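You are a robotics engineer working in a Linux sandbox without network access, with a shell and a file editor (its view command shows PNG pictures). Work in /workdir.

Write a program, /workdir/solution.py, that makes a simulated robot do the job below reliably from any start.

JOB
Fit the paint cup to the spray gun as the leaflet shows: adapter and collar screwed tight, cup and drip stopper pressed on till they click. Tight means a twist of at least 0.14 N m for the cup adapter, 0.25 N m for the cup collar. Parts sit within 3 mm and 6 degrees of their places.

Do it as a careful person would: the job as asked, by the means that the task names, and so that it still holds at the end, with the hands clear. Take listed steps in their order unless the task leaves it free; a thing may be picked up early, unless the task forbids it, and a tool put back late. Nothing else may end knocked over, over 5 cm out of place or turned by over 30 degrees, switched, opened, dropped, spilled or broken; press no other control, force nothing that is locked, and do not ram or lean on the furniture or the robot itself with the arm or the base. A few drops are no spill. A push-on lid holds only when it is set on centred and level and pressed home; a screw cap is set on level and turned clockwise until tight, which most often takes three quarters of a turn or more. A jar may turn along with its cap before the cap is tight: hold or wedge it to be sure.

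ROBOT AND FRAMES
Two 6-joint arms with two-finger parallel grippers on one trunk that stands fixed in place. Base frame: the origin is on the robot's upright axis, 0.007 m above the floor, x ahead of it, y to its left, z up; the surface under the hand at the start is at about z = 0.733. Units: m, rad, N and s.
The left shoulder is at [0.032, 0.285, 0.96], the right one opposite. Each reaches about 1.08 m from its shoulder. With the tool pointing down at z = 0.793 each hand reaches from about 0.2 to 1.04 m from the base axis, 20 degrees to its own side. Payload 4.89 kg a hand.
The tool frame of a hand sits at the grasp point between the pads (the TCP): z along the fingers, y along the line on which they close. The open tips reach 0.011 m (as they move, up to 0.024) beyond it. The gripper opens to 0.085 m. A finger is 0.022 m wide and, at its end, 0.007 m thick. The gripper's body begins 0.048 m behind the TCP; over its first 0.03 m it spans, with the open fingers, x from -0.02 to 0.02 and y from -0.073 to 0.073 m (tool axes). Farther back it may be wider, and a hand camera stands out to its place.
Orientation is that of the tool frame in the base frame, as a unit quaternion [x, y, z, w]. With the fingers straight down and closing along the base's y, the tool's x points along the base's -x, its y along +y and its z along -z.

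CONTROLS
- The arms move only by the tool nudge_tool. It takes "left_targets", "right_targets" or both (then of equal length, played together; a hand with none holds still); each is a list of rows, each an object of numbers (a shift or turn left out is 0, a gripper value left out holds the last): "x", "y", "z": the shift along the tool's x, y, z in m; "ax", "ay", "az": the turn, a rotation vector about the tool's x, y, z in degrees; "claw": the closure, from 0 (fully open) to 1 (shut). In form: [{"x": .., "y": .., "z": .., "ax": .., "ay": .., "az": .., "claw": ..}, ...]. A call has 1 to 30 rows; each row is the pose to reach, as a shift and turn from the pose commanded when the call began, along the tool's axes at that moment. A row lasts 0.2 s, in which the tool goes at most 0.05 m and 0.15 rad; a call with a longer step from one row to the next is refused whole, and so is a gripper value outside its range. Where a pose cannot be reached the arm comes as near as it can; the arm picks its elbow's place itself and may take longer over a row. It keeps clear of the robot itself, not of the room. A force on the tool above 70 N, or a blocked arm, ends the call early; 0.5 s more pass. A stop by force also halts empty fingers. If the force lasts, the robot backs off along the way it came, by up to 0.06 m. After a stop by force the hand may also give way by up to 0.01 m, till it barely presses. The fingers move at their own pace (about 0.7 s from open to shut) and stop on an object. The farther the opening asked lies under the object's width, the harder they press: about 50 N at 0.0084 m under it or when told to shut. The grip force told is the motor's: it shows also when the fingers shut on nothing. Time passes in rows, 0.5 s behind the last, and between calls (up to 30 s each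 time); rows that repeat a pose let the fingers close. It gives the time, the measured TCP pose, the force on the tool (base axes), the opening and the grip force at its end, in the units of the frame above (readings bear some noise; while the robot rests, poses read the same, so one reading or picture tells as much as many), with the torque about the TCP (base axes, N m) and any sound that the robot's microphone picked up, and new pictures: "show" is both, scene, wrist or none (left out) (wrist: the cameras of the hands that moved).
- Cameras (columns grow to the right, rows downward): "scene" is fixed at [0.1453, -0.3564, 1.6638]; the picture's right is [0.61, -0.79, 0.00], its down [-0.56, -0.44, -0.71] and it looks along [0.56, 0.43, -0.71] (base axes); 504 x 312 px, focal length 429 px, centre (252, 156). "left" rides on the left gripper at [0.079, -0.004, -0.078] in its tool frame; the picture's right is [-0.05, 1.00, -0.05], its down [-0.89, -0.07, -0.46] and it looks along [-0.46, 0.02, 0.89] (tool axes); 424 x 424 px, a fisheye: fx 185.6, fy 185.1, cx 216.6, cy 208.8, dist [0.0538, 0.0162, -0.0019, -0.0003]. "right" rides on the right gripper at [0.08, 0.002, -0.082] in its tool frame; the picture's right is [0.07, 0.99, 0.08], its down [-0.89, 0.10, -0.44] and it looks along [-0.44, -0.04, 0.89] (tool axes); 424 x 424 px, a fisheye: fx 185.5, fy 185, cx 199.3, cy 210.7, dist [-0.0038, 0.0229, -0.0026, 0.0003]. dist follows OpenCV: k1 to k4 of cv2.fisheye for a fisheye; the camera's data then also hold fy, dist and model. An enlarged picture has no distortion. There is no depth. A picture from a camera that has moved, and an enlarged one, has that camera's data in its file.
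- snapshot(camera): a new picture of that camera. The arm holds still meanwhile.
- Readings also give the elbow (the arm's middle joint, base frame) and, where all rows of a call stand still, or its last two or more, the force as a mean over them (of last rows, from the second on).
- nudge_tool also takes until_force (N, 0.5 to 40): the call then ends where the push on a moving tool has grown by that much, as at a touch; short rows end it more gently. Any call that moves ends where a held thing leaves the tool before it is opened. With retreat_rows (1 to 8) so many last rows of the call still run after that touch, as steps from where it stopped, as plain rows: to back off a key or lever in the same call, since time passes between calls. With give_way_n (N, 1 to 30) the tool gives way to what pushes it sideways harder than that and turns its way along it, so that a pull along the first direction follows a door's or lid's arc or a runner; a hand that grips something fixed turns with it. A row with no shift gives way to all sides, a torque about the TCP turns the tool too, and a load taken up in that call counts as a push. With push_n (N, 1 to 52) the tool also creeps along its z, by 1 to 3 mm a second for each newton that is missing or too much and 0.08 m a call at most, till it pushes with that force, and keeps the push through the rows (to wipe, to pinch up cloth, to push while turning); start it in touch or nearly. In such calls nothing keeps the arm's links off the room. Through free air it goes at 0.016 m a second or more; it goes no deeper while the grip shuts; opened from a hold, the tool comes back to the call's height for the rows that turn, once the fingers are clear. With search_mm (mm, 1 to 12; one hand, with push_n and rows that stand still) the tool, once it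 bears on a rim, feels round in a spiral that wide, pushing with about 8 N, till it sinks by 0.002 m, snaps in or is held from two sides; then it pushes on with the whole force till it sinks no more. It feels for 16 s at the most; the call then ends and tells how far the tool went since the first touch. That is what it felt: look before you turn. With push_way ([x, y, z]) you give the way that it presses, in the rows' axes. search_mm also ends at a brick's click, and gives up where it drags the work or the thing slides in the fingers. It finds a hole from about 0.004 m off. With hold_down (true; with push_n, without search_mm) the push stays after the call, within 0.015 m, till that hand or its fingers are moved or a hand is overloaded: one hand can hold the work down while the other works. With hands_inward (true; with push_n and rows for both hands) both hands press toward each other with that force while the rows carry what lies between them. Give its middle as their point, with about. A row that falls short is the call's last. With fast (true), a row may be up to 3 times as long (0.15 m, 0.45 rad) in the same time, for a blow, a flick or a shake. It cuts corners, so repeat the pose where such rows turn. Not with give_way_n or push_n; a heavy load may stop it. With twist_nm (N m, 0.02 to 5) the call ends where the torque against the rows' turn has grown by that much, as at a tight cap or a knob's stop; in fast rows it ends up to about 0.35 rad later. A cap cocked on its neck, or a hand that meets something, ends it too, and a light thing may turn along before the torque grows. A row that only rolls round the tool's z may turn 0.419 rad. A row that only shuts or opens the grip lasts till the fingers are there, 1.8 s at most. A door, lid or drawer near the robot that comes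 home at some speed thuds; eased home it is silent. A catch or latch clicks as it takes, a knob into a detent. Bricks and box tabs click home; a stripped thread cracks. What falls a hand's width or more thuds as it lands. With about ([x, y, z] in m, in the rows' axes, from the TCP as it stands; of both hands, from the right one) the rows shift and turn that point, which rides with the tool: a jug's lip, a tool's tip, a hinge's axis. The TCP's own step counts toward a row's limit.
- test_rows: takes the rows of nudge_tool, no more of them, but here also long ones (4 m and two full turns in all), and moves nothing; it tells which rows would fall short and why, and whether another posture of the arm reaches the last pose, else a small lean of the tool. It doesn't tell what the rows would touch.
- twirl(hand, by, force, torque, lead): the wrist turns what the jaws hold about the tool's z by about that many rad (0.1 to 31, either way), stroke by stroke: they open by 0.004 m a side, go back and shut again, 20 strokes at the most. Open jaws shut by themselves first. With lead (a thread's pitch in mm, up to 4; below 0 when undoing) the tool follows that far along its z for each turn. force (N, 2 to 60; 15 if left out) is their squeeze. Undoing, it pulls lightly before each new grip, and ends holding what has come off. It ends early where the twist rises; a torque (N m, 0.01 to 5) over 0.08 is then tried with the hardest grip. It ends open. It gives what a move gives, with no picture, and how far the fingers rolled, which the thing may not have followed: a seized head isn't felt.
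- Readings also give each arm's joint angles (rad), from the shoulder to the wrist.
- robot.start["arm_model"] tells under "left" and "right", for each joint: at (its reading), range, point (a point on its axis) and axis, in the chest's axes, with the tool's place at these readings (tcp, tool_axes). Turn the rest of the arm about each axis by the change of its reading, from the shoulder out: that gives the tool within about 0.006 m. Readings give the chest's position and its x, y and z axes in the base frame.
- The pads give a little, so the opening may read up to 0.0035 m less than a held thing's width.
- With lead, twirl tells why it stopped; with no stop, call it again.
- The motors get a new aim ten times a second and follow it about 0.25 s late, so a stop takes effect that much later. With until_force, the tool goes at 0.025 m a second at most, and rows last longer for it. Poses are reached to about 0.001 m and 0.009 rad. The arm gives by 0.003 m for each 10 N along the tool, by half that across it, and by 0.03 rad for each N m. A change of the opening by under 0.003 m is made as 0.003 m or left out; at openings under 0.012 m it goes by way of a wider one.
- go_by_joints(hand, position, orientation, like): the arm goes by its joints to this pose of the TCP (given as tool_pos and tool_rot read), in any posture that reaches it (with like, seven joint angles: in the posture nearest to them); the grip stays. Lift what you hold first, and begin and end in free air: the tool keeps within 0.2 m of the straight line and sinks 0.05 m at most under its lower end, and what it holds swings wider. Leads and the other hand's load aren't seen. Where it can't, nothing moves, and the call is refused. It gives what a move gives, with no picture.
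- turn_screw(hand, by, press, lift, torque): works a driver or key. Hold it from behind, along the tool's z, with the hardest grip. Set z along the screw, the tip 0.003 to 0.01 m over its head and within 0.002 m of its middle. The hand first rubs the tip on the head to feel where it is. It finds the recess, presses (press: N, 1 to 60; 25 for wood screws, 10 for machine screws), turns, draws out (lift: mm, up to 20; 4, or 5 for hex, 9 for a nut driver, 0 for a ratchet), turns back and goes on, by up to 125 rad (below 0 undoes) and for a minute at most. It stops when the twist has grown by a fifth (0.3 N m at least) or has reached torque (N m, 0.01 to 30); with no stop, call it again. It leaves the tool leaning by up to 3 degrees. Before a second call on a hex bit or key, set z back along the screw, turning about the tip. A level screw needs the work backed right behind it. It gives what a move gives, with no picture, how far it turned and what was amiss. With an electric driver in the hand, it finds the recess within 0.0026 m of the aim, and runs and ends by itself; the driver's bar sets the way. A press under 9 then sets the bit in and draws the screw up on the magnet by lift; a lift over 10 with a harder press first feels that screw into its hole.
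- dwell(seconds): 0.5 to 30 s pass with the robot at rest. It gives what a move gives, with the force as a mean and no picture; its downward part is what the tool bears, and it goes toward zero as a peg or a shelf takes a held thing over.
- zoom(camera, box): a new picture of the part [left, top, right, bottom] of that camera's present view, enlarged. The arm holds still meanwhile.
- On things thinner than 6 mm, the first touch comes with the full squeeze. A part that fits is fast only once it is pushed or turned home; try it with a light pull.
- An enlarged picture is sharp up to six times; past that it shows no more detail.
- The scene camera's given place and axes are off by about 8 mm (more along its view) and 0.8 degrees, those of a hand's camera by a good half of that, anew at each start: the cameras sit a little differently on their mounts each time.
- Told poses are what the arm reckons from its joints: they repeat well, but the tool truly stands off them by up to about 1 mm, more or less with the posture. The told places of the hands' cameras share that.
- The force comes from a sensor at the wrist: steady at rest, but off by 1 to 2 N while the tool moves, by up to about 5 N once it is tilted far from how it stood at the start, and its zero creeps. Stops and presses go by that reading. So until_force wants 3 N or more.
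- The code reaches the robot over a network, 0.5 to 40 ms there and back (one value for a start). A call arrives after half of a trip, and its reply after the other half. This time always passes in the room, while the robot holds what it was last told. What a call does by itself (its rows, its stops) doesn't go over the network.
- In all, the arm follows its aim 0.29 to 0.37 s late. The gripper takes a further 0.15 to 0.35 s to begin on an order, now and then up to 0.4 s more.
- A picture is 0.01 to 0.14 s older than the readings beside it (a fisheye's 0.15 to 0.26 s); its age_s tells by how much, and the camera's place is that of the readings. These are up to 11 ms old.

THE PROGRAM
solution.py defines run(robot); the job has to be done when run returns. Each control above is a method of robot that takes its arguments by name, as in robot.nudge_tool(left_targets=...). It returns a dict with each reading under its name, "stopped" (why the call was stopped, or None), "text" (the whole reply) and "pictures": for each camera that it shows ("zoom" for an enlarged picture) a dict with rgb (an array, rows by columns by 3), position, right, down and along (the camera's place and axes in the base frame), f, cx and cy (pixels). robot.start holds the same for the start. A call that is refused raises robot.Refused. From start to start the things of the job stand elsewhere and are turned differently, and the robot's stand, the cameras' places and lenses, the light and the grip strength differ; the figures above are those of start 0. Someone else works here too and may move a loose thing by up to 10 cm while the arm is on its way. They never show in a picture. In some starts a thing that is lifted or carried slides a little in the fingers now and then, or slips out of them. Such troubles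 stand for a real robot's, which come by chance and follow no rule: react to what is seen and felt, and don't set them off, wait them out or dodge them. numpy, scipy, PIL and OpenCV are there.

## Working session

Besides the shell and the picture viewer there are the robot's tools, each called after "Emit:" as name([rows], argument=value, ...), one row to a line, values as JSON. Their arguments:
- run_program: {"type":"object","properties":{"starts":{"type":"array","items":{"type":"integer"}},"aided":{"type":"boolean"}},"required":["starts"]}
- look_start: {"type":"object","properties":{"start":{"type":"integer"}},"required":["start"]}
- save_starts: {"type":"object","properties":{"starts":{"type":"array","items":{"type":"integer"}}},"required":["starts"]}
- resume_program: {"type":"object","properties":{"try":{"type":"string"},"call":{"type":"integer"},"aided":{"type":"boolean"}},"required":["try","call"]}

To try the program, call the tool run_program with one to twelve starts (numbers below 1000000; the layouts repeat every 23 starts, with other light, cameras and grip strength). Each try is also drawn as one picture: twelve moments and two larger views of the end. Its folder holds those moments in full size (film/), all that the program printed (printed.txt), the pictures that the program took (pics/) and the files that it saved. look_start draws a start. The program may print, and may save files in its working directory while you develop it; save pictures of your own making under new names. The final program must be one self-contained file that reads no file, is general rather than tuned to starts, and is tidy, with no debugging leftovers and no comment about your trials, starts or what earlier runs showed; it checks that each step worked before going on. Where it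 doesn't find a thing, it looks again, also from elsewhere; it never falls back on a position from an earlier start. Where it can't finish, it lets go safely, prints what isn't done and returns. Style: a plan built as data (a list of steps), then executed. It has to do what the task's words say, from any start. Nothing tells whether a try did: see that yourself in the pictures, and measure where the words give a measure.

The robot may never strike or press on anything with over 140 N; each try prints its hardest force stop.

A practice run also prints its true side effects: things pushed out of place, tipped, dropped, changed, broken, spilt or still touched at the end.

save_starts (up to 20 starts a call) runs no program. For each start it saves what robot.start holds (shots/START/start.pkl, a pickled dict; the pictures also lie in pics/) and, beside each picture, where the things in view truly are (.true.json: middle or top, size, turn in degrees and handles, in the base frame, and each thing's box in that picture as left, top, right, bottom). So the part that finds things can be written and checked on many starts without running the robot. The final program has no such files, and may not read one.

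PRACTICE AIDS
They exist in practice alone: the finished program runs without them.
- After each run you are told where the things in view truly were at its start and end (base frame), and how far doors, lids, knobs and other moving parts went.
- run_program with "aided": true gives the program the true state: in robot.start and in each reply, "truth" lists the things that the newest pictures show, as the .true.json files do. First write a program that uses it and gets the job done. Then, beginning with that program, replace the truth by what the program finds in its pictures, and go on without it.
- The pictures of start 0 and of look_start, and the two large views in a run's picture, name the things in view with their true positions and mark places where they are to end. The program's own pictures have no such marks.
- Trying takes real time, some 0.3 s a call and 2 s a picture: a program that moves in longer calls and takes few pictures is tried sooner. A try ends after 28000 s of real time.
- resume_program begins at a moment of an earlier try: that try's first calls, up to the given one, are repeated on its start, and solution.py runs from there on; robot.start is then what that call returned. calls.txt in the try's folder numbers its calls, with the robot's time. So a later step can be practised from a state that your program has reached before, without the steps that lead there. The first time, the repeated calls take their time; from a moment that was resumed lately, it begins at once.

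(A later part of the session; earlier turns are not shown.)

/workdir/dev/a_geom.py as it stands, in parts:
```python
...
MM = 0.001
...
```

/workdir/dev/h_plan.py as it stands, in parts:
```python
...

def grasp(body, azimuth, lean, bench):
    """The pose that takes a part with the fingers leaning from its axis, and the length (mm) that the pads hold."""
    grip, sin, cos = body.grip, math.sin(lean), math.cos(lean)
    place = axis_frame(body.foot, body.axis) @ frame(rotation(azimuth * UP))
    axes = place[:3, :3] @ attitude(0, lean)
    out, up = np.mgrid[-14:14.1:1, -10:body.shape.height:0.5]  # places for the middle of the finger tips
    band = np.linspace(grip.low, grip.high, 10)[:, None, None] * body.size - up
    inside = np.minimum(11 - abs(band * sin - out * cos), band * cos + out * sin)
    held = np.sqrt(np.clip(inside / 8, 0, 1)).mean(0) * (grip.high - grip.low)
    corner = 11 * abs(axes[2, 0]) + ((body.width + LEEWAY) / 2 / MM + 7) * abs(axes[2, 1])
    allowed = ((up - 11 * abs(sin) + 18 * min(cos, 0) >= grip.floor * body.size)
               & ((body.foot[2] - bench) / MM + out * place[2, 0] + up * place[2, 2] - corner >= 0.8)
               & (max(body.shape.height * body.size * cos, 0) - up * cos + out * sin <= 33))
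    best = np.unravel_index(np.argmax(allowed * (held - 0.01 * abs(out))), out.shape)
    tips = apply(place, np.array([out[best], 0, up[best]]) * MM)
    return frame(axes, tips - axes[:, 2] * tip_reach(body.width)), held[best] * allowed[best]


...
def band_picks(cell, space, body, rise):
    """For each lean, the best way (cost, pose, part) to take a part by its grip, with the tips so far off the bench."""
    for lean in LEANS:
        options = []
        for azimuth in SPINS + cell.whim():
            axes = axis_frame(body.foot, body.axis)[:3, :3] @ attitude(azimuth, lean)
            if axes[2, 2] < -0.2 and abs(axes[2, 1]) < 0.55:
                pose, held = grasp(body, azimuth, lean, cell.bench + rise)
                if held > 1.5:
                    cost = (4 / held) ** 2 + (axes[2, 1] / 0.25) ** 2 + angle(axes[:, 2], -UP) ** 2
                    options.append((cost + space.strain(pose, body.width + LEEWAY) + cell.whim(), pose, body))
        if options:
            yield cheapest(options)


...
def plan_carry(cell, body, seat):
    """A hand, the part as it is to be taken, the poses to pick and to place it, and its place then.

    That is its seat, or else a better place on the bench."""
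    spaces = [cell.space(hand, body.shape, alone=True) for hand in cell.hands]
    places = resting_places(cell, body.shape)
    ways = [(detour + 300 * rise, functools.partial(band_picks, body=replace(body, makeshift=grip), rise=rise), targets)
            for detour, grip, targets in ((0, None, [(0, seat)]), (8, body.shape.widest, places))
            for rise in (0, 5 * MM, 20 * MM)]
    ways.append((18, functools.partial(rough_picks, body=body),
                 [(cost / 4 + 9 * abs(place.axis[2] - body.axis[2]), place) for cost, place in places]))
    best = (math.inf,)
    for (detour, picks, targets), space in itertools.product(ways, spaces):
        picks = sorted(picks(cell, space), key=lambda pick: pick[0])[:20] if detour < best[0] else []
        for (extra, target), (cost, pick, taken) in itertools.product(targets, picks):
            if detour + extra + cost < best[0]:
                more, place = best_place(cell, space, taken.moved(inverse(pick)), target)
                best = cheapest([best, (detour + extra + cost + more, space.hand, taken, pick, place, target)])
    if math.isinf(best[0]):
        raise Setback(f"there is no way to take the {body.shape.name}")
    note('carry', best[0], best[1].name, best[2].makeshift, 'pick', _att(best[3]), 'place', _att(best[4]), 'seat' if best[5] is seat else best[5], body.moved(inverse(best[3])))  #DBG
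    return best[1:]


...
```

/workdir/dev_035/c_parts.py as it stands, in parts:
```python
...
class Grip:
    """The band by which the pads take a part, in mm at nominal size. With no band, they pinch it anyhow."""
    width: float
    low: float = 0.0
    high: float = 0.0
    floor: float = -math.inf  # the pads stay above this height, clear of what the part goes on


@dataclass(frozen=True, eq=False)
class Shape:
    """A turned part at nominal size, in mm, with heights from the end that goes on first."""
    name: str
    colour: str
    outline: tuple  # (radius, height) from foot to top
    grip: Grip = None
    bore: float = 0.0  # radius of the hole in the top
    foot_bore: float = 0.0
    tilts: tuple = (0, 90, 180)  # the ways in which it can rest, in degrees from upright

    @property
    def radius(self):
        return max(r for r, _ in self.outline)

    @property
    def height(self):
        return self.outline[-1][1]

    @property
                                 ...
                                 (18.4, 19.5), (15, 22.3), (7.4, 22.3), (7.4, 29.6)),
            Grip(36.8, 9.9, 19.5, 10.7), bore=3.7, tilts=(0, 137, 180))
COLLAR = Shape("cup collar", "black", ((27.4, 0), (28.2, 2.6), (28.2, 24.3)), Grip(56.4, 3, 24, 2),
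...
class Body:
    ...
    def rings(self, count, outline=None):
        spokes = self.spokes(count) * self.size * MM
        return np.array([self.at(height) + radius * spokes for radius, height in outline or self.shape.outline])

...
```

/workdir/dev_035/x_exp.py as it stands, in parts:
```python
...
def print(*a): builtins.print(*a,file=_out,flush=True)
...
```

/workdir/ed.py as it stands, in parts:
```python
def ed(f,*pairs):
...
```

View /workdir/tmp/a.png

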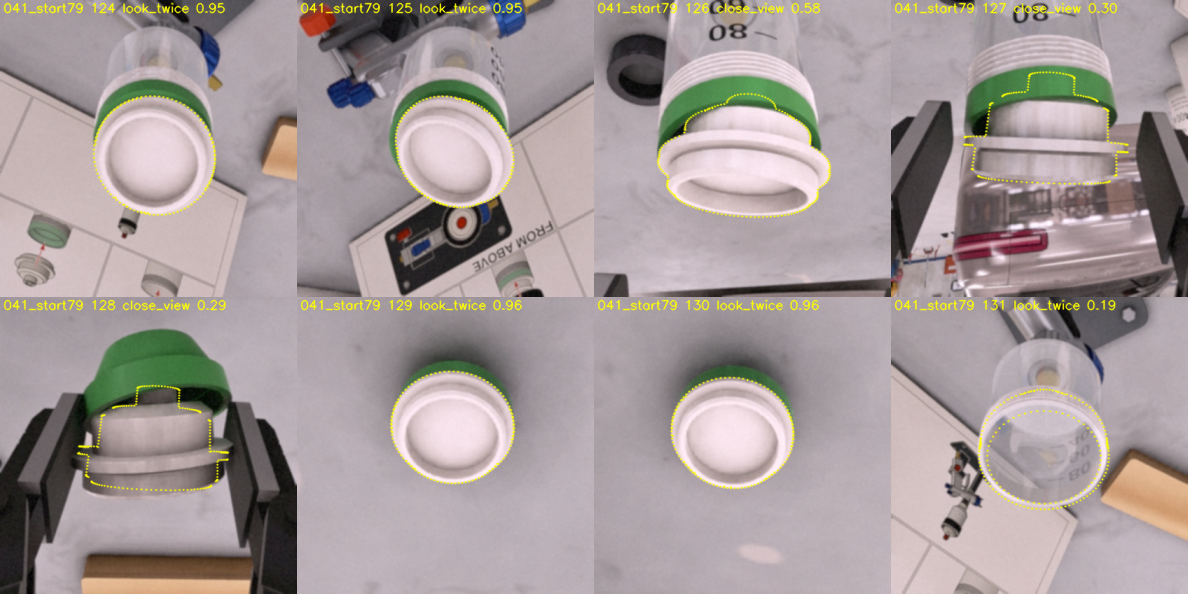

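```bash
cd /workdir; for f in runs/03[0-9]_start*/log.txt runs/04[0-9]_start*/log.txt runs/02[5-9]_start*/log.txt; do if grep -q "Grip(width=48.4, low=7.9" $f; then echo == $f; grep -E "located <lid|carry .*<lid" $f | sed -e 's/np.float64//g' | cut -c1-200; fi; done | head -90
```

```text
== runs/031_start13/log.txt
 476.9 c294 v69 located <lid [ 814.7 -428.6  733.5] ax [0. 0. 1.] x0.948> (true [-0.7  0.6  0.4] tilt 0/0)
 476.9 c294 v69 carry 1.11 right None pick (h 165 lean 0 roll 0) place (h 180 lean 0 roll 0) seat <lid [ 0.  -0.  33.4] ax [ 0.  0. -1.] x0.948>
 569.1 c348 v95 located <lid [ 946.2 -524.7  759.3] ax [ 0.521  0.437 -0.733] x0.944> (true [-0.5  0.6 -1. ] tilt 137/137)
 569.1 c348 v95 carry 19.23 right Grip(width=48.4, low=7.9, high=9.9, floor=-inf) pick (h 58 lean -5 roll 16) place (h 236 lean -6 roll 20) <lid [668.  -19.6 766.5] ax [-0.57  -0.375 -0.731] x0.948> <
 607.3 c366 v100 located <lid [668.6 -19.6 758.9] ax [-0.57  -0.381 -0.728] x0.945> (true [-0.6 -0.  -0.7] tilt 137/137)
 607.3 c366 v100 carry 14.16 left Grip(width=48.4, low=7.9, high=9.9, floor=-inf) pick (h 213 lean -2 roll -1) place (h 177 lean -13 roll -29) <lid [668.  -19.6 766.5] ax [-0.57  -0.375 -0.731] x0.948
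 657.0 c389 v105 located <lid [673.9 -40.4 758.7] ax [-0.625  0.284 -0.727] x0.945> (true [-1.1  0.5 -0.5] tilt 137/137)
 657.0 c389 v105 carry 4.377 right None pick (h 336 lean 47 roll -1) place (h 165 lean -90 roll -0) seat <lid [21.5 -0.  21.9] ax [-1. -0.  0.] x0.945>
== runs/031_start17/log.txt
 669.8 c381 v97 located <lid [834.2 186.  739. ] ax [0. 0. 1.] x1.015> (true [-0.2 -0.   1. ] tilt 0/0)
 669.8 c381 v97 carry 1.357 left None pick (h 120 lean -15 roll 0) place (h 165 lean -15 roll 0) seat <lid [10.4  0.  34.3] ax [-0.259  0.    -0.966] x1.015>
 706.9 c404 v105 located <lid [760.8 197.9 766.8] ax [-0.676  0.105 -0.729] x1.018> (true [-0.6 -0.5 -0.9] tilt 137/137)
 706.9 c404 v105 carry 15.68 right Grip(width=48.4, low=7.9, high=9.9, floor=-inf) pick (h 168 lean -47 roll -3) place (h 150 lean 64 roll 14) <lid [687.5   6.9 757.8] ax [-0.499  0.032  0.866] x1.017
 763.6 c428 v110 located <lid [691.   11.5 739. ] ax [0. 0. 1.] x1.017> (true [-0.  -0.5  0.9] tilt 0/0)
 763.6 c428 v110 carry 1.417 left None pick (h 121 lean -15 roll 0) place (h 195 lean -15 roll 0) seat <lid [10.4  0.  34.3] ax [-0.259  0.    -0.966] x1.017>
== runs/032_start1/log.txt
 687.2 c383 v106 located <lid [976.6  77.5 743.5] ax [0. 0. 1.] x1.030> (true [-0.6  0.5  0.2] tilt 0/0)
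 687.2 c383 v106 carry 1.589 left None pick (h 165 lean -35 roll 0) place (h 135 lean -35 roll 0) seat <lid [16.6 -0.  32.3] ax [-0.574  0.    -0.819] x1.030>
 715.4 c397 v113 located <lid [906.8  64.2 743.5] ax [0. 0. 1.] x1.030> (true [0.2 0.8 0.3] tilt 0/0)
 715.4 c397 v113 carry 1.604 right None pick (h 205 lean -25 roll 0) place (h 210 lean -25 roll 0) seat <lid [14.   0.  33.6] ax [-0.423  0.    -0.906] x1.030>
 804.7 c441 v133 located <lid [930.   21.9 771.4] ax [ 0.517  0.436 -0.736] x1.026> (true [ 0.1  1.5 -1.3] tilt 137/137)
 804.7 c441 v133 carry 15.97 left Grip(width=48.4, low=7.9, high=9.9, floor=-inf) pick (h 239 lean 5 roll -17) place (h 51 lean 6 roll -20) <lid [669.1 -91.6 778.3] ax [-0.6   -0.324 -0.731] x1.029> <
 885.3 c487 v154 located <lid [662.  -82.6 770.7] ax [-0.417 -0.545 -0.727] x1.025> (true [ 0.3 -1.1 -0.7] tilt 137/137)
 885.3 c487 v154 carry 2.697 right None pick (h 53 lean 47 roll -1) place (h 195 lean -90 roll -0) seat <lid [22.  -0.  19.5] ax [-1. -0. -0.] x1.025>
== runs/036_start62/log.txt
 580.1 c332 v84 located <lid [846.9 -52.7 746.8] ax [0. 0. 1.] x1.018> (true [ 0.1 -0.3  0.1] tilt 0/0)
 580.1 c332 v84 carry 1.615 right None pick (h 270 lean -25 roll 0) place (h 210 lean -25 roll 0) seat <lid [14.   0.  33.7] ax [-0.423  0.    -0.906] x1.018>
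 610.7 c349 v90 located <lid [854.2 -49.4 774.8] ax [ 0.525 -0.437 -0.73 ] x1.019> (true [-0.1 -1.  -0.8] tilt 137/137)
 628.1 c355 v92 carry 14.9 right Grip(width=48.4, low=7.9, high=9.9, floor=-inf) pick (h 317 lean -17 roll -3) place (h 145 lean -17 roll 0) <lid [678.5  -6.6 782.5] ax [-0.561  0.387 -0.731] x1.018> 
 672.2 c373 v97 located <lid [681.   -4.8 774.3] ax [-0.602  0.327 -0.729] x1.020> (true [ 0.1 -0.1 -0.3] tilt 137/137)
 690.1 c380 v99 carry 2.847 right None pick (h 330 lean 47 roll 1) place (h 180 lean -90 roll 0) seat <lid [22.   0.  20.6] ax [-1.  0. -0.] x1.020>
 773.1 c421 v119 located <lid [845.  -30.4 775.3] ax [ 0.051 -0.659 -0.75 ] x1.029> (true [ 0.2 -0.6 -0.9] tilt 141/139)
 790.5 c427 v121 carry 4.595 right None pick (h 97 lean 49 roll -3) place (h 210 lean -90 roll -0) seat <lid [22.5 -0.  21.5] ax [-1. -0. -0.] x1.029>
 921.3 c491 v149 located <lid [899.4 106.  751.8] ax [0.281 0.024 0.959] x1.020> (true [-0.6  0.7  0.7] tilt 16/16)
 951.4 c499 v153 located <lid [899.3 107.2 753.2] ax [0.279 0.025 0.96 ] x1.016> (true [-0.5 -0.6 -0.6] tilt 16/16)
1031.4 c538 v175 located <lid [899.4 106.4 752.1] ax [0.281 0.025 0.959] x1.019> (true [-0.6  0.3  0.4] tilt 16/16)
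1064.7 c547 v179 located <lid [899.2 107.  753.1] ax [0.276 0.022 0.961] x1.015> (true [-0.4 -0.3 -0.5] tilt 16/16)
1097.3 c556 v183 located <lid [899.4 106.8 752.5] ax [0.279 0.023 0.96 ] x1.016> (true [-0.6 -0.2  0.1] tilt 16/16)
1110.1 c560 v185 carry 26.44 left Grip(width=(42.767146863480455), low=0.0, high=0.0, floor=-inf) pick (h 184 lean 9 roll -13) place (h 131 lean -8 roll -12) <lid [670.   -0.7 755.2] ax [0. 0. 1.] x1.
== runs/041_start79/log.txt
 699.1 c372 v121 located <lid [ 773.2 -350.8  737.2] ax [0. 0. 1.] x1.078> 
 699.1 c372 v121 carry 1.037 right None pick (h 165 lean 0 roll 0) place (h 180 lean 0 roll 0) seat <lid [ 0.  -0.  34.3] ax [ 0.  0. -1.] x1.078>
 723.9 c385 v125 located <lid [ 895.2 -313.4  989.1] ax [ 0.178  0.237 -0.955] x1.080> (true [-0.  -0.4 -0.9] tilt 162/163)
 723.9 c385 v125 carry 16.51 right Grip(width=48.4, low=7.9, high=9.9, floor=-inf) pick (h 78 lean -30 roll 8) place (h 199 lean -2 roll 0) <lid [ 740.3 -183.5  774.6] ax [-0.644 -0.224 -0.731] x1.080
 761.4 c401 v130 located <lid [ 725.4 -191.2  773.5] ax [ 0.006 -0.    -1.   ] x1.079> 
```

```bash
cd /workdir; cat dev/e_room.py dev/d_hand.py
```

```text
HOVER = 0.05 * UP
SNUG = 2.5 * MM  # the clearance that a hand is given where there is a choice


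def way_to(pose, retreat=HOVER):
    return [shifted(pose, retreat * share) for share in (0, 0.3, 0.6, 1)]


class Space:
    """The room left to one hand by the bench, the things on it and the other arm."""

    def __init__(self, hand, other_balls, bench, points):
        self.hand, self.other_balls, self.bench, self.things = hand, other_balls, bench, cKDTree(points)

    def clearance(self, q, gap, carried=None):
        """How near the arm, with any points carried by its tool, comes to anything. Finger tips may skim the bench."""
        balls = self.hand.balls(q, gap)
        if (balls[:, 2] - 1.2 * balls[:, 3]).min() < self.bench or apart(balls[:-12], balls[-7:]) < 0.01:
            return -1.0
        if carried is not None:
            balls = np.r_[balls, np.insert(apply(self.hand.arm.chain(q)[0], carried), 3, 3 * MM, axis=1)]
        near = self.things.query(balls[:, :3], distance_upper_bound=0.12)[0] - balls[:, 3]
        return min(near.min(), apart(balls, self.other_balls) + 0.003)

    def room_for(self, poses, gap):
        """The least clearance along poses that follow one another; negative if the arm cannot go that way."""
        room, before = math.inf, None
        for pose in poses:
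            q = self.hand.arm.joints(pose)
            if q is None or (before is not None and abs(q - before).max() > 1):
                return -1.0
            room, before = min(room, self.clearance(q, gap)), q
            if room < -0.01:
                break
        return room

    def cramp(self, pose):
        """A cost for how near a pose brings the joints to their limits."""
        q = self.hand.arm.joints(pose)
        return (0.12 / (self.hand.arm.slack(q) + 0.06)) ** 2 + 0.04 * abs(q[5])

    def strain(self, pose, gap, retreat=HOVER):
        """How awkward a pose and the straight way to it are for the arm; infinite if they cannot be had."""
        room = self.room_for(way_to(pose, retreat), gap)
        return (5 * MM / room) ** 2 + self.cramp(pose) if room >= SNUG else math.inf

    def detours(self, start, goal, wide):
        """Lists of stops between two sets of joint angles, the best first. A load stays low till it is by its goal."""
        arm = self.hand.arm
        first, last = (arm.chain(q)[0][:3, 3] for q in (start, goal))
        heights = np.maximum([first[2], last[2] + 0.03], self.bench + 0.107)

        def short_of_goal(distance, height, aside=(0, 0)):
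            pose = arm.chain(goal + min(distance / (norm((last - first)[:2]) + MM), 1) * (start - goal))[0]
            return arm.joints(shifted(pose, [*aside, height - pose[2, 3]]))

        def effort(stops):
            places = [first, *(arm.chain(q)[0][:3, 3] for q in stops if q is not None), last]
            return norm(np.diff(places, axis=0)).sum() + 2 * sum(place[2] - first[2] for place in places)

        usual, others = [[]], []
        for lift in (0.08, 0.16, 0.3, 0.5) if wide else (0.08, 0.16):
            for up in np.array([[0, -lift, 0, -lift, 0, 0], [0, -2 * lift, 2 * lift, 0, 0, 0]]):
                usual += [[goal + up], [start + up], [start + up, goal + up]]
            usual.append([short_of_goal(distance, max(first[2], last[2]) + lift / 2) for distance in (1, 0)])
        for scale in np.linspace(0.2, 1.2, 300) if wide else np.linspace(0.1, 0.4, 50):
            others.append([start, goal] + scale * np.random.normal([0, -0.3, 0.1, -0.1, 0, 0], 0.25, (2, 6)))
        if self.hand.load:
            others += usual + [list(map(short_of_goal, np.random.uniform((0.16, 0.05), (0.4, 0.14)), heights, asides))
                               for asides in np.random.normal(0, 0.05, (100, 2, 2))]
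            usual = [list(map(short_of_goal, distances, heights + lift))
                     for lift, *distances in itertools.product((0, 0.025, 0.05), (0.16, 0.22, 1), (0.1, 0.14, 0.05))]
        return usual + sorted(others, key=effort)

    def route(self, goal, gap):
        """Joint angles by which the arm gets to a goal, keeping further off everything as it leaves its ends."""
        arm, start = self.hand.arm, self.hand.joints
        carried = self.hand.load and self.hand.load.surface(8)

        def leeway(q):
            return min(self.clearance(q, gap, carried), arm.chain(q)[0][2, 3] - self.bench - 0.06)

        def is_free(a, b, growth):
            steps = np.linspace(a, b, 2 + int(norm((b - a) * [1, 1, 0.7, 0.4, 0.3, 0.12]) / 0.015))
            return all(leeway(q) >= min(0.025, *(rooms - 0.003 + norm(q - [start, goal]) * growth))
                       for stride in (7, 1) for q in steps[stride // 2::stride])

        rooms = np.array([leeway(start), leeway(goal)])
        for *growth, wide in ((0.2, 0.2, False), (0.04, 0.2, False), (0.06, 0.06, False), (0.025, 0.025, True)):
            for stops in self.detours(start, goal, wide):
                way = [start, *stops, goal]
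                if (all(q is not None and arm.slack(q) >= 0 for q in stops)
                        and all(is_free(a, b, growth) for a, b in zip(way, way[1:]))):
                    if self.hand.load or growth[0] < .1: note('   route', growth, rooms, *[((arm.chain(q)[0][:3, 3] - self.bench * UP) * 100).round().astype(int) for q in way])  #DBG
                    return way
        raise Setback(f"no free way for the {self.hand.name} arm")

    def travel(self, pose, gap=None):
        hand, goal = self.hand, self.hand.arm.joints(pose)
        if goal is None:
            raise Setback(f"a pose is beyond the {hand.name} arm's reach")
        way = self.route(goal, max(hand.gap, gap or 0))
        hand.follow([row for a, b in zip(way, way[1:]) for row in hand.sweep(a, b)] + [pose], gap)


# ---------------------------------------------------------------- the hands

SIGHT = unit([-0.25, 0, 1])  # in the tool frame
OPEN = 0.0853
COMPLIANCE = np.array([0.15, 0.15, 0.45]) * MM  # of an arm, for each newton along the base's axes
OPENINGS = ((0.0, 0.0127, 0.0343, 0.0591, OPEN), (1.0, 0.85, 0.6, 0.3, 0.0))  # gaps, and the closures that give them


@functools.lru_cache
def hand_balls(gap):
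    """Balls (x, y, z, radius) that cover the gripper and its camera, in the tool frame."""
    tip, face = tip_reach(gap) / MM, gap / 2 / MM
    finger = [(x, face + 4, tip - back, 4) for x in (-7, 0, 7) for back in (4, 11)]
    finger += [(x, face + 7, tip - back, 7) for x in (-4, 4) for back in (18, 27, 36)]
    finger += [(0, face + 12, tip - 45, 13), (0, face + 24, tip - 50, 12), (0, face / 2 + 44, tip / 2 - 67, 12)]
    finger += [(x, y, z, 10) for x in (-10, 10) for y, z in ((face * 0.7 + 9, tip * 0.7 - 54), (face * 0.4 + 11, -57))]
    finger += [(0, 63, -84, 13), (0, 22, -76, 23), (-42, 20, -99, 24)]
    middle = [(0, 0, -68, 21), (81, 0, -98, 25), (55, 0, -113, 14)] + [(0, 0, z, 41) for z in (-115, -143, -172, -200)]
    return np.r_[finger, np.array(finger) * [1, -1, 1, 1], middle] * MM


def apart(a, b):
    """The least distance between two sets of balls."""
    return (cdist(a[:, :3], b[:, :3]) - a[:, 3:] - b[:, 3]).min()


class Hand:
    """One arm with its gripper and camera."""

    def __init__(self, robot, name):
        self.robot, self.name, self.reply = robot, name, robot.start
        self.arm = Arm(robot.start, name)
        self.camera = Camera(robot.start["pictures"][name], self.pose)
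        self.parking = frame(attitude(math.pi, 0), self.arm.base + [0.36, 0.13 * self.arm.side, 0.16])
        self.aim = self.pose  # the pose last commanded, from which the rows of a call count
        self.idle_force = self.force  # what the sensor read when the tool last stood in free air
        self.clicked = False
        self.load = None  # the body that it holds, in the tool frame
        self.inlet = None  # the top of the gun's inlet, as this arm reckons it

    def reading(self, name):
        return np.array(self.reply[f"{self.name}_{name}"])

    @property
    def pose(self):
        return frame(Rotation.from_quat(self.reading("tool_rot")).as_matrix(), self.reading("tool_pos"))

    @property
    def joints(self):
        return np.delete(self.reading("joint angles"), 2)

    @property
    def gap(self):
        return float(self.reading("finger_gap"))

    @property
    def force(self):
        return self.reading("mean force" if f"{self.name}_mean force" in self.reply else "ft_force")

    @property
    def held(self):
        return self.load.moved(self.pose)

    @property
    def give(self):
        """How far the force on the tool has pushed it off its aim."""
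        return (self.force - self.idle_force) * COMPLIANCE

    def play(self, poses, gap=None, **options):
        """One call through the poses. Tells whether one of the stops asked for ended it."""
        back, rows = inverse(self.aim), []
        for pose in poses:
            step = back @ pose
            values = (*step[:3, 3], *np.degrees(turn_between(np.eye(4), step)))
            rows.append({key: round(float(v), 6) for key, v in zip(("x", "y", "z", "ax", "ay", "az"), values)})
            if gap is not None:
                rows[-1]["claw"] = float(np.interp(gap, *OPENINGS))
        self.reply = self.robot.nudge_tool(**{f"{self.name}_targets": rows}, **options)
        note_reply(self)  #DBG
        heard = "".join(line for line in self.reply["text"].splitlines() if "heard" in line)
        self.clicked |= "snap" in heard or "click" in heard
        stopped = self.reply["stopped"] or ""
        if "out of reach" in self.reply["text"]:
            stopped = "out of reach"
        if not stopped:
            self.aim = poses[-1]
        elif "on the row's line" in stopped:
            way = unit((poses[-1] - self.aim)[:3, 3])
            self.aim = shifted(self.aim, way * (way @ (self.pose - self.aim)[:3, 3]))
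        else:
            self.aim = self.pose
        expected = "asked" in stopped or "search_mm" in options or ("held thing" in stopped and not self.load)
        if stopped and not expected:
            raise Setback(f"the {self.name} hand did not get there: {stopped.split(';')[0]}")
        if self.load and "thud" in heard:
            raise Setback("something has fallen")
        return bool(stopped)

    def follow(self, poses, gap=None):
        """Move through free air. There the tool comes to rest at its aim, to within the arm's smallest step."""
        poses = straight(self.aim, poses[0], 0.048, 0.14) + poses[1:] + poses[-1:]
        for first in range(0, len(poses), 30):
            if self.play(poses[first:first + 30], gap):  # the fingers have left something that they touched
                nearest = np.argmin([np.linalg.norm(pose - self.pose) for pose in poses])
                return self.follow(poses[nearest:], gap)
        if norm((self.pose - self.aim)[:3, 3]) > MM:
            self.play([self.aim] * 2)
        self.idle_force = self.force
        miss, twist = (self.pose - self.aim)[:3, 3], turn_between(self.aim, self.pose)
        self.aim = shifted(self.aim @ frame(rotation(twist - twist.clip(-0.005, 0.005))),
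                           miss - miss.clip(-0.4 * MM, 0.4 * MM))
        if norm(miss) > 1.2 * MM: note('    trimmed', miss / MM, twist)  #DBG

    def move(self, pose, step=0.02, gap=None):
        self.follow(straight(self.aim, pose, step), gap)

    def feel(self, pose, force=4.0, step=0.005):
        """Move toward a pose until the tool touches something. Tells whether it did."""
        step = max(step, norm((pose - self.aim)[:3, 3]) / 29)
        return self.play(straight(self.aim, pose, step), until_force=force)

    def search(self):
        """Push lightly down and feel round until the held part sinks or is held from two sides."""
        self.play([self.aim] * 2, push_n=9, search_mm=5, push_way=[float(v) for v in -self.aim[2, :3]])
        note('    searched', self.reply["stopped"], self.force - self.idle_force)  #DBG
        self.reply = self.robot.dwell(seconds=0.5)  # the force now, not its mean over the search
        self.aim = shifted(self.pose, -self.give)
        note('    after', self.force - self.idle_force)  #DBG

    def set_gap(self, gap):
        self.play([self.aim] * 2, gap)

    def bear_down(self, push):
        """Lower the aim until something clicks, or the tool pushes straight down with that force."""
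        height = self.pose[2, 3]
        for _ in range(16):
            miss = self.give - push * UP * COMPLIANCE
            if self.clicked or miss[2] > -0.7 * MM or self.pose[2, 3] < height - 5 * MM:
                break
            self.play([shifted(self.aim, miss.clip(-3 * MM, 3 * MM))] * 2)
            note('    bear', self.force - self.idle_force, (self.pose[2, 3] - height) / MM, (self.aim - self.pose)[:3, 3] / MM)  #DBG

    def ease_off(self):
        """Give way until the tool barely presses."""
        for _ in range(4):
            if norm(self.force - self.idle_force) > 3.5:
                self.play([shifted(self.aim, 0.8 * self.give)] * 2)

    def twist(self, centre, count=4):
        """The torque on the tool about an upright axis, which counts positive against a clockwise turn."""
        torques = []
        for _ in range(count):
            self.reply = self.robot.dwell(seconds=0.5)
            torques.append((self.reading("torque") + np.cross(self.pose[:3, 3] - centre, self.reading("ft_force")))[2])
        note('    twist', np.mean(torques), np.std(torques), self.force)  #DBG
        return np.mean(torques)

    def look(self, point, radius):
        box = self.camera.box(apply(inverse(self.pose), point), radius)
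        picture = self.robot.zoom(camera=self.name, box=box)["pictures"]["zoom"]
        return View(picture, self.camera, self.gap, norm(point - picture["position"]))

    def aimed(self, point, axes, distance):
        """The pose with these axes that has the point before the camera, clear of the fingers."""
        return frame(axes, point - axes @ (self.camera.mount[:3, 3] + distance * SIGHT))

    def sweep(self, a, b):
        """The tool's poses, a row apart, as the joints turn evenly from a to b; a row more keeps corners sharp."""
        coarse = [self.arm.chain(q)[0] for q in np.linspace(a, b, 9)]
        pace = max(max(norm(p[:3, 3] - q[:3, 3]) / 0.04, norm(turn_between(p, q)) / 0.125)
                   for p, q in zip(coarse, coarse[1:]))
        return [self.arm.chain(q)[0] for q in (*np.linspace(a, b, math.ceil(8 * pace) + 1)[1:], b)]

    def balls(self, q, gap):
        """Balls (x, y, z, radius) that cover the hand and the arm; the forearm's come last."""
        tool, (elbow, first, second, wrist) = self.arm.chain(q)
        own = hand_balls(round(gap, 3))
        centres = [wrist, second, (wrist + second) / 2, (first + second) / 2, elbow + second - first,
                   *np.linspace(elbow, first, 7)]
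        radii = [0.068, 0.068, 0.045, 0.045, 0.08, 0.075, 0.06, 0.05, 0.05, 0.05, 0.05, 0.06]
        return np.c_[np.r_[apply(tool, own[:, :3]), centres], np.r_[own[:, 3], radii]]
```

```bash
cd /workdir; cp -r dev dev_041; python3 - <<'E'
from ed import ed
ed('c_parts.py',
'''    floor: float = -math.inf  # the pads stay above this height, clear of what the part goes on
''','''    floor: float = -math.inf  # the pads stay above this height, clear of what the part goes on
    ceiling: float = math.inf  # and below this one
''',
'''    tilts: tuple = (0, 90, 180)  # the ways in which it can rest, in degrees from upright
''','''    tilts: tuple = (0, 90, 180)  # the ways in which it can rest, in degrees from upright
    foot_grip: Grip = None  # for when it lies upside down
''',
'''Grip(36.8, 9.9, 19.5, 10.7), bore=3.7, tilts=(0, 137, 180))''',
'''Grip(36.8, 9.9, 19.5, 10.7), bore=3.7, tilts=(0, 137, 180), foot_grip=Grip(41.8, 1.7, 7.9, ceiling=7.1))''')
ed('h_plan.py',
'''def grasp(body, azimuth, lean, bench):''','''def grasp(body, azimuth, lean, ground):''',
'''               & ((body.foot[2] - bench) / MM +''','''               & (up + 11 * abs(sin) + 18 * max(cos, 0) <= grip.ceiling * body.size)
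               & ((body.foot[2] - ground) / MM +''',
'''    """For each lean, the best way (cost, pose, part) to take a part by its grip, with the tips so far off the bench."""
''','''    """For each lean, the best way (cost, pose, part) to take a part by its grip, the tips so far over its underside."""
    ground = max(cell.bench, body.rings(24)[..., 2].min())
''',
'''grasp(body, azimuth, lean, cell.bench + rise)''','''grasp(body, azimuth, lean, ground + rise)''',
'''    ways = [(detour + 300 * rise, functools.partial(band_picks, body=replace(body, makeshift=grip), rise=rise), targets)
            for detour, grip, targets in ((0, None, [(0, seat)]), (8, body.shape.widest, places))
            for rise in (0, 5 * MM, 20 * MM)]
''','''    grips = [(0, None, [(0, seat)])] + [(8, grip, places) for grip in (body.shape.foot_grip, body.shape.widest) if grip]
    ways = [(detour + 300 * rise, functools.partial(band_picks, body=replace(body, makeshift=grip), rise=rise), targets)
            for detour, grip, targets in grips for rise in (0, 5 * MM, 20 * MM)]
''')
E
cat mkres.py; ls runs/041_start79/ | head -60; sed -n 376,392p runs/041_start79/calls.txt | cut -c1-150; cat build.sh
```

```text
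# mkres.py run call [extra.py] : build a solution that goes on from the state saved at that STEP
import sys,zlib,base64,os
b=base64.b85encode(zlib.compress(open(f'runs/{sys.argv[1]}/state{sys.argv[2]}.pkl','rb').read())).decode()
open('tmp/res.py','w').write(f'''
import zlib,base64,io
_Cell=Cell
class _Resumed:
    park=Cell.park
    def __new__(c,robot):
        class U(pickle.Unpickler):
            def persistent_load(s,p): return dict(shape=lambda:[x for x in PARTS if x.name==p[1]][0],robot=lambda:robot,none=lambda:None,reply=lambda:robot.start,**{{'class':lambda:_Cell if p[1]=='Cell' else globals()[p[1]]}})[p[0]]()
        text,cell=U(io.BytesIO(zlib.decompress(base64.b85decode({b!r})))).load()
        PLAN[:]=PLAN[[s.text for s in PLAN].index(text):][:STEPS]
        return cell
_P.dump=lambda *a:None; Cell=_Resumed; STEPS={os.environ.get("STEPS",99)}
'''+(open(sys.argv[3]).read() if len(sys.argv)>3 else ''))
os.system('./build.sh dev tmp/res.py')
calls.txt
film
film.png
log.txt
pics
printed.txt
solution.py
state0.pkl
state115.pkl
state217.pkl
state319.pkl
state341.pkl
state351.pkl
state368.pkl
state381.pkl
state405.pkl
state441.pkl
state481.pkl
state523.pkl
state559.pkl
state599.pkl
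state637.pkl
state671.pkl
state70.pkl
state710.pkl
state748.pkl
state782.pkl
state821.pkl
state91.pkl
state99.pkl
views.pkl
376 706.8 s zoom
377 708.5 s nudge_tool
378 710.4 s nudge_tool
379 714.6 s nudge_tool
380 716.1 s nudge_tool
381 717.2 s nudge_tool
382 720.5 s nudge_tool
383 720.5 s zoom
384 723.9 s nudge_tool
385 723.9 s zoom
386 732.0 s nudge_tool
387 732.0 s zoom
388 735.0 s nudge_tool
389 735.0 s zoom
390 740.5 s nudge_tool
391 742.4 s nudge_tool
392 748.2 s nudge_tool
#!/bin/sh
# build.sh dev | final
cd /workdir
if [ "$1" = final ]; then cat dev/[a-m]_*.py | grep -v '#DBG' > solution.py; else cat dev/[a-m]_*.py dev/x_log.py $2 > solution.py; fi
python -m py_compile solution.py && wc -l solution.py
```

```bash
cd /workdir; STEPS=1 python3 mkres.py 041_start79 381
```

```text
2034 solution.py
```

Emit:
resume_program(try="041_start79", call=381, aided=true)

```text
start 79: the program ran to its end; ended at 963 s after 117 calls; force stops 0; side effects: none; picture: runs/042_start79/film.png
truly, at the start (base frame, m): inlet strainer middle [0.869, -0.218, 0.754], turned -116.0 degrees; cup sieve middle [0.687, -0.456, 0.75], turned 47.0 degrees; cup lid middle [0.773, -0.351, 0.754], turned 7.0 degrees; cup adapter middle [0.967, -0.216, 0.752], turned 151.0 degrees; paint cup middle [0.817, -0.148, 0.764], turned -109.0 degrees; cup collar middle [0.79, -0.456, 0.751], turned 58.0 degrees; drip stopper middle [0.826, 0.0, 0.746], turned 3.0 degrees
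truly, at the end (base frame, m): inlet strainer middle [0.895, -0.313, 0.883], turned 18.0 degrees; cup sieve middle [0.895, -0.313, 0.961], turned 56.0 degrees; cup lid middle [0.895, -0.313, 0.982], turned -24.0 degrees; cup adapter middle [0.895, -0.313, 0.88], turned 8.0 degrees; paint cup middle [0.895, -0.313, 0.923], turned 165.0 degrees; cup collar middle [0.79, -0.456, 0.751], turned 58.0 degrees; drip stopper middle [0.826, 0.0, 0.746], turned 3.0 degrees
Setback: the fingers did not close on the cup lid
Setback: the fingers did not close on the cup lid
Done: the cup is fitted.
```

```bash
cd /workdir; grep -v -E "rival|perch|twist|stroke|trimmed|candidate" runs/042_start79/log.txt | cut -c1-260 | head -60
```

```text
   0.0 c0 v-1 STEP put the lid on
 724.0 c4 v1 located <lid [ 895.  -312.4  971.2] ax [ 0.032 -0.035  0.999] x1.080> (true [  2.5   3.  -14.2] tilt 162/3)
 724.0 c4 v1   seat [0.003  0.1839 5.375 ] 2.7 (true [ 2.5  3.2 -8.8] tilt 162/0)
 724.0 c4 v1 carry 1.482 right None pick (h 161 lean -23 roll 1) place (h 135 lean -25 roll -0) seat <lid [14.2 -0.  33.9] ax [-0.423 -0.    -0.906] x1.080>
 727.4 c6 v2   there 0.3452 [-0.1027 -0.0452  0.    ] 
 730.3 c8 v3   there 0.212 [ 0.3295 -0.5143  0.    ] 
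 731.8 c9 v3    gap 0.0312 0.03974
 731.8 c9 v3 PRINT Setback: the fingers did not close on the cup lid
 739.9 c15 v3 STEP put the lid on
 795.2 c48 v21 loose <lid [ 895.  -312.4  971.2] ax [ 0.032 -0.035  0.999] x1.080> <collar [ 788.8 -456.3  763.9] ax [ 0.  0. -1.] x1.080> <stopper [837.    0.  745.7] ax [-1.  0.  0.] x1.080>
 845.8 c65 v29 located <lid [ 895.2 -312.3  976.2] ax [ 0.032 -0.034  0.999] x1.081> (true [  2.3   2.8 -18.2] tilt 160/3)
 845.8 c65 v29   seat [ 0.1996  0.3664 10.3879] 2.649 (true [ 2.5  3.2 -7.8] tilt 160/0)
 845.8 c65 v29 carry 1.59 right None pick (h 67 lean 26 roll -2) place (h 60 lean 25 roll -0) seat <lid [-14.2  -0.   33.9] ax [ 0.423 -0.    -0.906] x1.081>
 852.1 c67 v30   there 0.2347 [0.3984 0.5635 0.    ] 
 855.1 c69 v31   there 0.2228 [-0.2525 -0.0402  0.    ] 
 857.0 c70 v31    gap 0.0267 0.03977
 857.0 c70 v31 PRINT Setback: the fingers did not close on the cup lid
 859.1 c72 v31   ! stopped in row 2 (right hand): the held thing left the tool; the commanded pose is now the measured one
 862.0 c74 v31 STEP put the lid on
 870.7 c78 v33 located <lid [ 894.5 -313.5  989.5] ax [ 0.161  0.333 -0.929] x1.078> 
 870.7 c78 v33   seat [ 1.5867  4.9724 -7.1853] 158.3 
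 870.7 c78 v33 carry 15.13 right Grip(width=41.8, low=1.7, high=7.9, floor=-inf, ceiling=7.1) pick (h 270 lean 26 roll -10) place (h 327 lean 24 roll 36) <lid [ 740.3 -183.5  774.6] ax [-0.644 -0.224 -0.731] x1.080> <lid [-6.  -0.  16.2] ax [-0.707  0.     0.7
 883.1 c80 v34   there 0.9635 [ 0.0464 -0.1762  0.    ] 
 886.1 c82 v35   there 0.6915 [-0.3071 -0.0321  0.    ] 
 889.6 c84 v35    route [0.2, 0.2] [0.031  0.0409] [ 89 -31  32] [ 87 -28  37] [ 79 -20  18] [ 75 -17  10]
 894.0 c86 v36   load 0.5873 [ 0.099  -0.0831 -0.2107] 0.07816 0.5873 prior  seen 
 909.4 c94 v38 located <lid [ 739.4 -182.4  766.4] ax [-0.637 -0.237 -0.733] x1.080> 
 909.4 c94 v38   seat [-166.2511  126.9599 -227.1091] 137.1 
 917.1 c98 v40   seat [-0.5106  0.1782  0.6553] 0.79 
 917.1 c98 v40 carry 3.822 right None pick (h 23 lean 47 roll -3) place (h 165 lean -90 roll 0) seat <lid [23.  -0.  20.3] ax [-1.  0.  0.] x1.080>
 924.5 c100 v41   there 0.9718 [-0.1228  0.2305  0.    ] 
 927.4 c102 v42   there 0.9741 [-0.2866 -0.0476  0.    ] 
 931.6 c104 v42    route [0.2, 0.2] [0.0158 0.0405] [ 71 -20   8] [ 71 -20  11] [ 83 -25  33] [ 88 -31  30]
 939.9 c107 v43   load 0.578 [ 2.2817 -0.7838  0.6305] 1.051 0.3883 prior  seen 
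 944.7 c109 v43   at [-0.5722  0.0347 -0.2738] proud -0.2738
 944.7 c109 v43   at [-0.5722  0.0347 -0.2738] proud -0.2738
 957.5 c116 v46   seat [-0.3971  0.4288 -0.2316] 0.09957 (true [-0.5  0.2  0.2] tilt 0/0)
 962.5 c117 v46 PRINT Done: the cup is fitted.
 962.5 c117 v46 cpu 39.88
```

```bash
cd /workdir; grep -E "perch|rival|located" runs/042_start79/log.txt | cut -c1-160 | head -40; cat > tmp/perch.py <<'E'
import glob,re,collections,numpy as np
res=collections.defaultdict(list)
for f in sorted(glob.glob('runs/03[0-9]_start*/log.txt')+glob.glob('runs/04[0-9]_start*/log.txt')):
    L=open(f).read().splitlines(); step=None; cur=[]; lastv=-1; prevv=-1
    for l in L:
        t=l.split()
        if len(t)<4 or not t[2].startswith('v'): continue
        if t[3]=='STEP': step=' '.join(t[4:])
        if t[3]=='perch': cur.append((float(t[5]),float(t[6]))); v=int(t[2][1:])
        else:
            if cur:
                best=max(cur,key=lambda c:c[0]+.3*c[1]); res[(step,min(v-prevv,2))].append((round(best[0]+.3*best[1],2),round(best[0],2)))
                cur=[]
            try: prevv=int(t[2][1:])
            except: pass
for k,v in sorted(res.items()):
    a=np.array(v); print(k,len(v),np.percentile(a[:,0],[0,5,25,50,90]).round(2), sorted(a[:,0])[:24] if k[1]==2 else '')
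E
python3 tmp/perch.py | sed 's/np.float64//g' | tr -d '()'
```

```text
 724.0 c4 v1    perch 0 0.1607 0.868 [0.1527 0.1473 3.2094] 3.106
 724.0 c4 v1    perch -4 0.1634 0.785 [-0.0213  0.166  -3.7709] 0.747
 724.0 c4 v1    perch 4 0.3127 0.8809 [0.003  0.1839 5.375 ] 2.7
 724.0 c4 v1    perch 8 0.2584 0.8758 [-0.0568  0.0645 10.3249] 3.707
 724.0 c4 v1    perch 12 0.2295 0.8512 [-0.0176  0.4367 13.3312] 3.533
 724.0 c4 v1    perch 16 0.2089 0.788 [ 0.0359  0.0009 18.0316] 0.6708
 724.0 c4 v1 located <lid [ 895.  -312.4  971.2] ax [ 0.032 -0.035  0.999] x1.080> (true [  2.5   3.  -14.2] tilt 162/3)
 747.6 c19 v5    perch 0 0.2689 0.8459 [0.1116 0.3272 4.2412] 0.637
 747.6 c19 v5    perch -4 0.2702 0.7568 [-0.0369  0.0384 -2.3377] 2.941
 747.6 c19 v5    perch 4 0.2818 0.8525 [0.0362 0.0877 5.118 ] 2.367
 747.6 c19 v5    perch 8 0.2829 0.8797 [ 0.181   0.1891 11.1425] 1.496
 747.6 c19 v5    perch 12 0.25 0.8813 [ 0.0979  0.1253 12.251 ] 3.938
 747.6 c19 v5    perch 16 0.2756 0.8681 [-0.1579 -0.0202 14.4001] 3.774
 747.6 c19 v5    rival 0.05031 0.3698 <lid [ 969.1 -159.1  769.6] ax [ 0. -0. -1.] x1.080> 0.1006 0
 747.6 c19 v5    rival 0.03203 0.4317 <lid [ 980.1 -183.2  766.6] ax [-0.221  0.644 -0.732] x1.080> 0.06406 0
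 747.6 c19 v5    rival 0.03405 0.3598 <lid [ 985.  -180.3  766.6] ax [-0.489  0.475 -0.732] x1.079> 0.06809 0
 747.6 c19 v5    rival 0.03442 0.4045 <lid [ 978.6 -183.1  766.6] ax [-0.151  0.664 -0.732] x1.080> 0.06883 0
 747.6 c19 v5    rival 0.0253 0.3656 <lid [ 942.3 -161.8  766.6] ax [ 0.681 -0.044 -0.731] x1.081> 0.0506 0
 747.6 c19 v5    rival 0.02116 0.3128 <lid [ 942.9 -165.9  766.6] ax [ 0.651  0.201 -0.732] x1.080> 0.04232 0
 747.6 c19 v5    rival 0.0803 0.2253 <lid [ 978.3 -151.   737.6] ax [0. 0. 1.] x1.080> 0.1006 0.02242
 747.6 c19 v5    rival 0.4957 0.2135 <lid [ 896.5 -309.5  972.5] ax [ 0.146 -0.023  0.989] x1.080> 0.6993 0.275
 747.6 c19 v5    rival 0.6027 0.3 <lid [ 896.7 -309.7  972.3] ax [0.142 0.053 0.988] x1.081> 0.7074 0.3301
 747.6 c19 v5    rival 0.6217 0.4589 <lid [ 897.5 -308.9  972.1] ax [-0.131 -0.277  0.952] x1.079> 0.6111 0.02435
 747.6 c19 v5    rival 0.3324 0.1852 <lid [ 891.8 -316.7  984.1] ax [ 0.588  0.641 -0.494] x1.078> 0.5944 0
 747.6 c19 v5    rival 0.5389 0.4082 <lid [ 892.9 -318.7  986.2] ax [ 0.33   0.693 -0.641] x1.080> 0.5613 0
 747.6 c19 v5    rival 0.5205 0.3906 <lid [ 893.2 -318.7  986.1] ax [ 0.309  0.701 -0.643] x1.080> 0.5598 0
 808.2 c52 v23    rival -0.0472 0.03656 <lid [1200.4 -366.2  719.6] ax [ 0.668 -0.063  0.742] x1.079> -0.09439 0
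 808.2 c52 v23    rival -0.0503 0.1166 <lid [1201.9 -363.9  723.3] ax [0.67  0.023 0.742] x1.080> -0.1006 0
 808.2 c52 v23    rival -0.05055 0.1136 <lid [1200.9 -363.9  724.3] ax [0.67  0.025 0.742] x1.080> -0.1011 0
 808.2 c52 v23    rival -0.04322 0.00936 <lid [1219.3 -377.8  743.6] ax [-0.558  0.071 -0.827] x1.080> -0.08643 0
 808.2 c52 v23    rival -0.04525 -0.04322 <lid [1220.7 -366.7  738. ] ax [-0.798 -0.178 -0.575] x1.079> -0.09051 1
 808.2 c52 v23    rival -0.04573 -0.075 <lid [1220.9 -370.4  739.9] ax [-0.808  0.033 -0.589] x1.080> -0.09147 0
 820.8 c56 v25    rival -0.01701 -0.1348 <lid [1137.3 -275.2  720.6] ax [0.729 0.223 0.648] x1.079> -0.03403 0
 820.8 c56 v25    rival -0.02671 -0.07852 <lid [1144.8 -284.8  715.5] ax [0.396 0.4   0.827] x1.080> -0.05343 1
 820.8 c56 v25    rival -0.01689 -0.05622 <lid [1147.6 -284.3  717.1] ax [0.479 0.343 0.808] x1.080> -0.03378 0.9812
 820.8 c56 v25    rival -0.01407 -0.1156 <lid [1159.1 -270.4  740.8] ax [-0.688 -0.201 -0.697] x1.079> -0.02814 0
 820.8 c56 v25    rival -0.01732 -0.08235 <lid [1162.5 -269.3  731.9] ax [-0.848 -0.236 -0.474] x1.079> -0.03465 0
 820.8 c56 v25    rival -0.01493 -0.04914 <lid [1161.7 -273.5  735.4] ax [-0.859 -0.115 -0.5  ] x1.079> -0.02986 0.411
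 833.4 c61 v27    rival 0.1523 0.1584 <lid [1050.8 -556.9  766.7] ax [ 0.65   0.203 -0.732] x1.079> 0.2877 0
 833.4 c61 v27    rival 0.1411 0.149 <lid [1050.3 -557.4  766.6] ax [ 0.638  0.24  -0.731] x1.080> 0.2842 0
'press the cup on till it clicks', 1 74 [0.65 0.76 0.96 1.04 1.16] 
'press the drip stopper in till it clicks', 1 54 [0.88 1.08 1.24 1.27 1.29] 
'put the lid on', 1 60 [0.71 1.14 1.26 1.28 1.29] 
'put the lid on', 2 79 [0.16 0.2  0.28 0.38 1.09] [0.16, 0.19, 0.2, 0.2, 0.2, 0.22, 0.22, 0.23, 0.24, 0.24, 0.25, 0.25, 0.25, 0.25, 0.25, 0.26, 0.27, 0.27, 0.27, 0.28, 0.28, 0.28, 0.29, 0.29]
'put the sieve into the cup', 1 70 [0.77 0.83 1.08 1.18 1.22] 
'put the sieve into the cup', 2 47 [0.1  0.12 0.15 0.16 0.22] [0.1, 0.1, 0.11, 0.13, 0.13, 0.13, 0.13, 0.13, 0.13, 0.13, 0.15, 0.15, 0.15, 0.15, 0.15, 0.15, 0.15, 0.15, 0.15, 0.15, 0.16, 0.16, 0.16, 0.16]
'put the strainer into the inlet', 1 81 [0.92 1.1  1.19 1.28 1.3 ] 
'put the strainer into the inlet', 2 22 [0.02 0.02 0.04 0.11 0.15] [0.02, 0.02, 0.02, 0.03, 0.04, 0.04, 0.05, 0.06, 0.09, 0.1, 0.11, 0.11, 0.13, 0.14, 0.14, 0.14, 0.14, 0.14, 0.15, 0.15, 0.19, 0.19]
'screw the adapter tight', 1 76 [0.57 0.61 0.64 0.68 0.74] 
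'screw the adapter tight', 2 2 [0.67 0.67 0.68 0.68 0.7 ] [0.67, 0.7]
'screw the collar tight', 1 60 [0.69 0.73 0.88 0.94 1.08] 
'set the adapter on the inlet', 1 76 [0.5  0.73 0.78 0.82 0.88] 
'set the adapter on the inlet', 2 54 [0.34 0.36 0.39 0.6  1.25] [0.34, 0.35, 0.36, 0.36, 0.36, 0.37, 0.37, 0.37, 0.38, 0.38, 0.38, 0.38, 0.39, 0.39, 0.4, 0.4, 0.4, 0.4, 0.4, 0.41, 0.42, 0.43, 0.44, 0.44]
'set the collar on the cup', 1 58 [0.69 0.77 0.85 0.92 1.03] 
'set the collar on the cup', 2 54 [0.14 0.17 0.39 0.45 1.21] [0.14, 0.16, 0.16, 0.18, 0.18, 0.19, 0.2, 0.2, 0.2, 0.2, 0.23, 0.23, 0.25, 0.39, 0.39, 0.4, 0.41, 0.41, 0.42, 0.42, 0.43, 0.43, 0.43, 0.44]
'set the cup on the adapter', 1 57 [0.31 0.5  0.59 0.64 1.16] 
'set the cup on the adapter', 2 58 [0.07 0.11 0.16 0.25 1.11] [0.07, 0.08, 0.08, 0.11, 0.11, 0.13, 0.14, 0.14, 0.14, 0.15, 0.15, 0.15, 0.15, 0.16, 0.16, 0.17, 0.17, 0.17, 0.18, 0.18, 0.18, 0.18, 0.2, 0.2]
'set the drip stopper into the lid', 1 54 [0.   0.71 0.82 0.9  1.09] 
'set the drip stopper into the lid', 2 27 [0.   0.03 0.06 0.07 0.1 ] [0.0, 0.03, 0.04, 0.05, 0.05, 0.05, 0.05, 0.06, 0.06, 0.07, 0.07, 0.07, 0.07, 0.07, 0.07, 0.08, 0.08, 0.08, 0.08, 0.08, 0.08, 0.09, 0.09, 0.1]
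```

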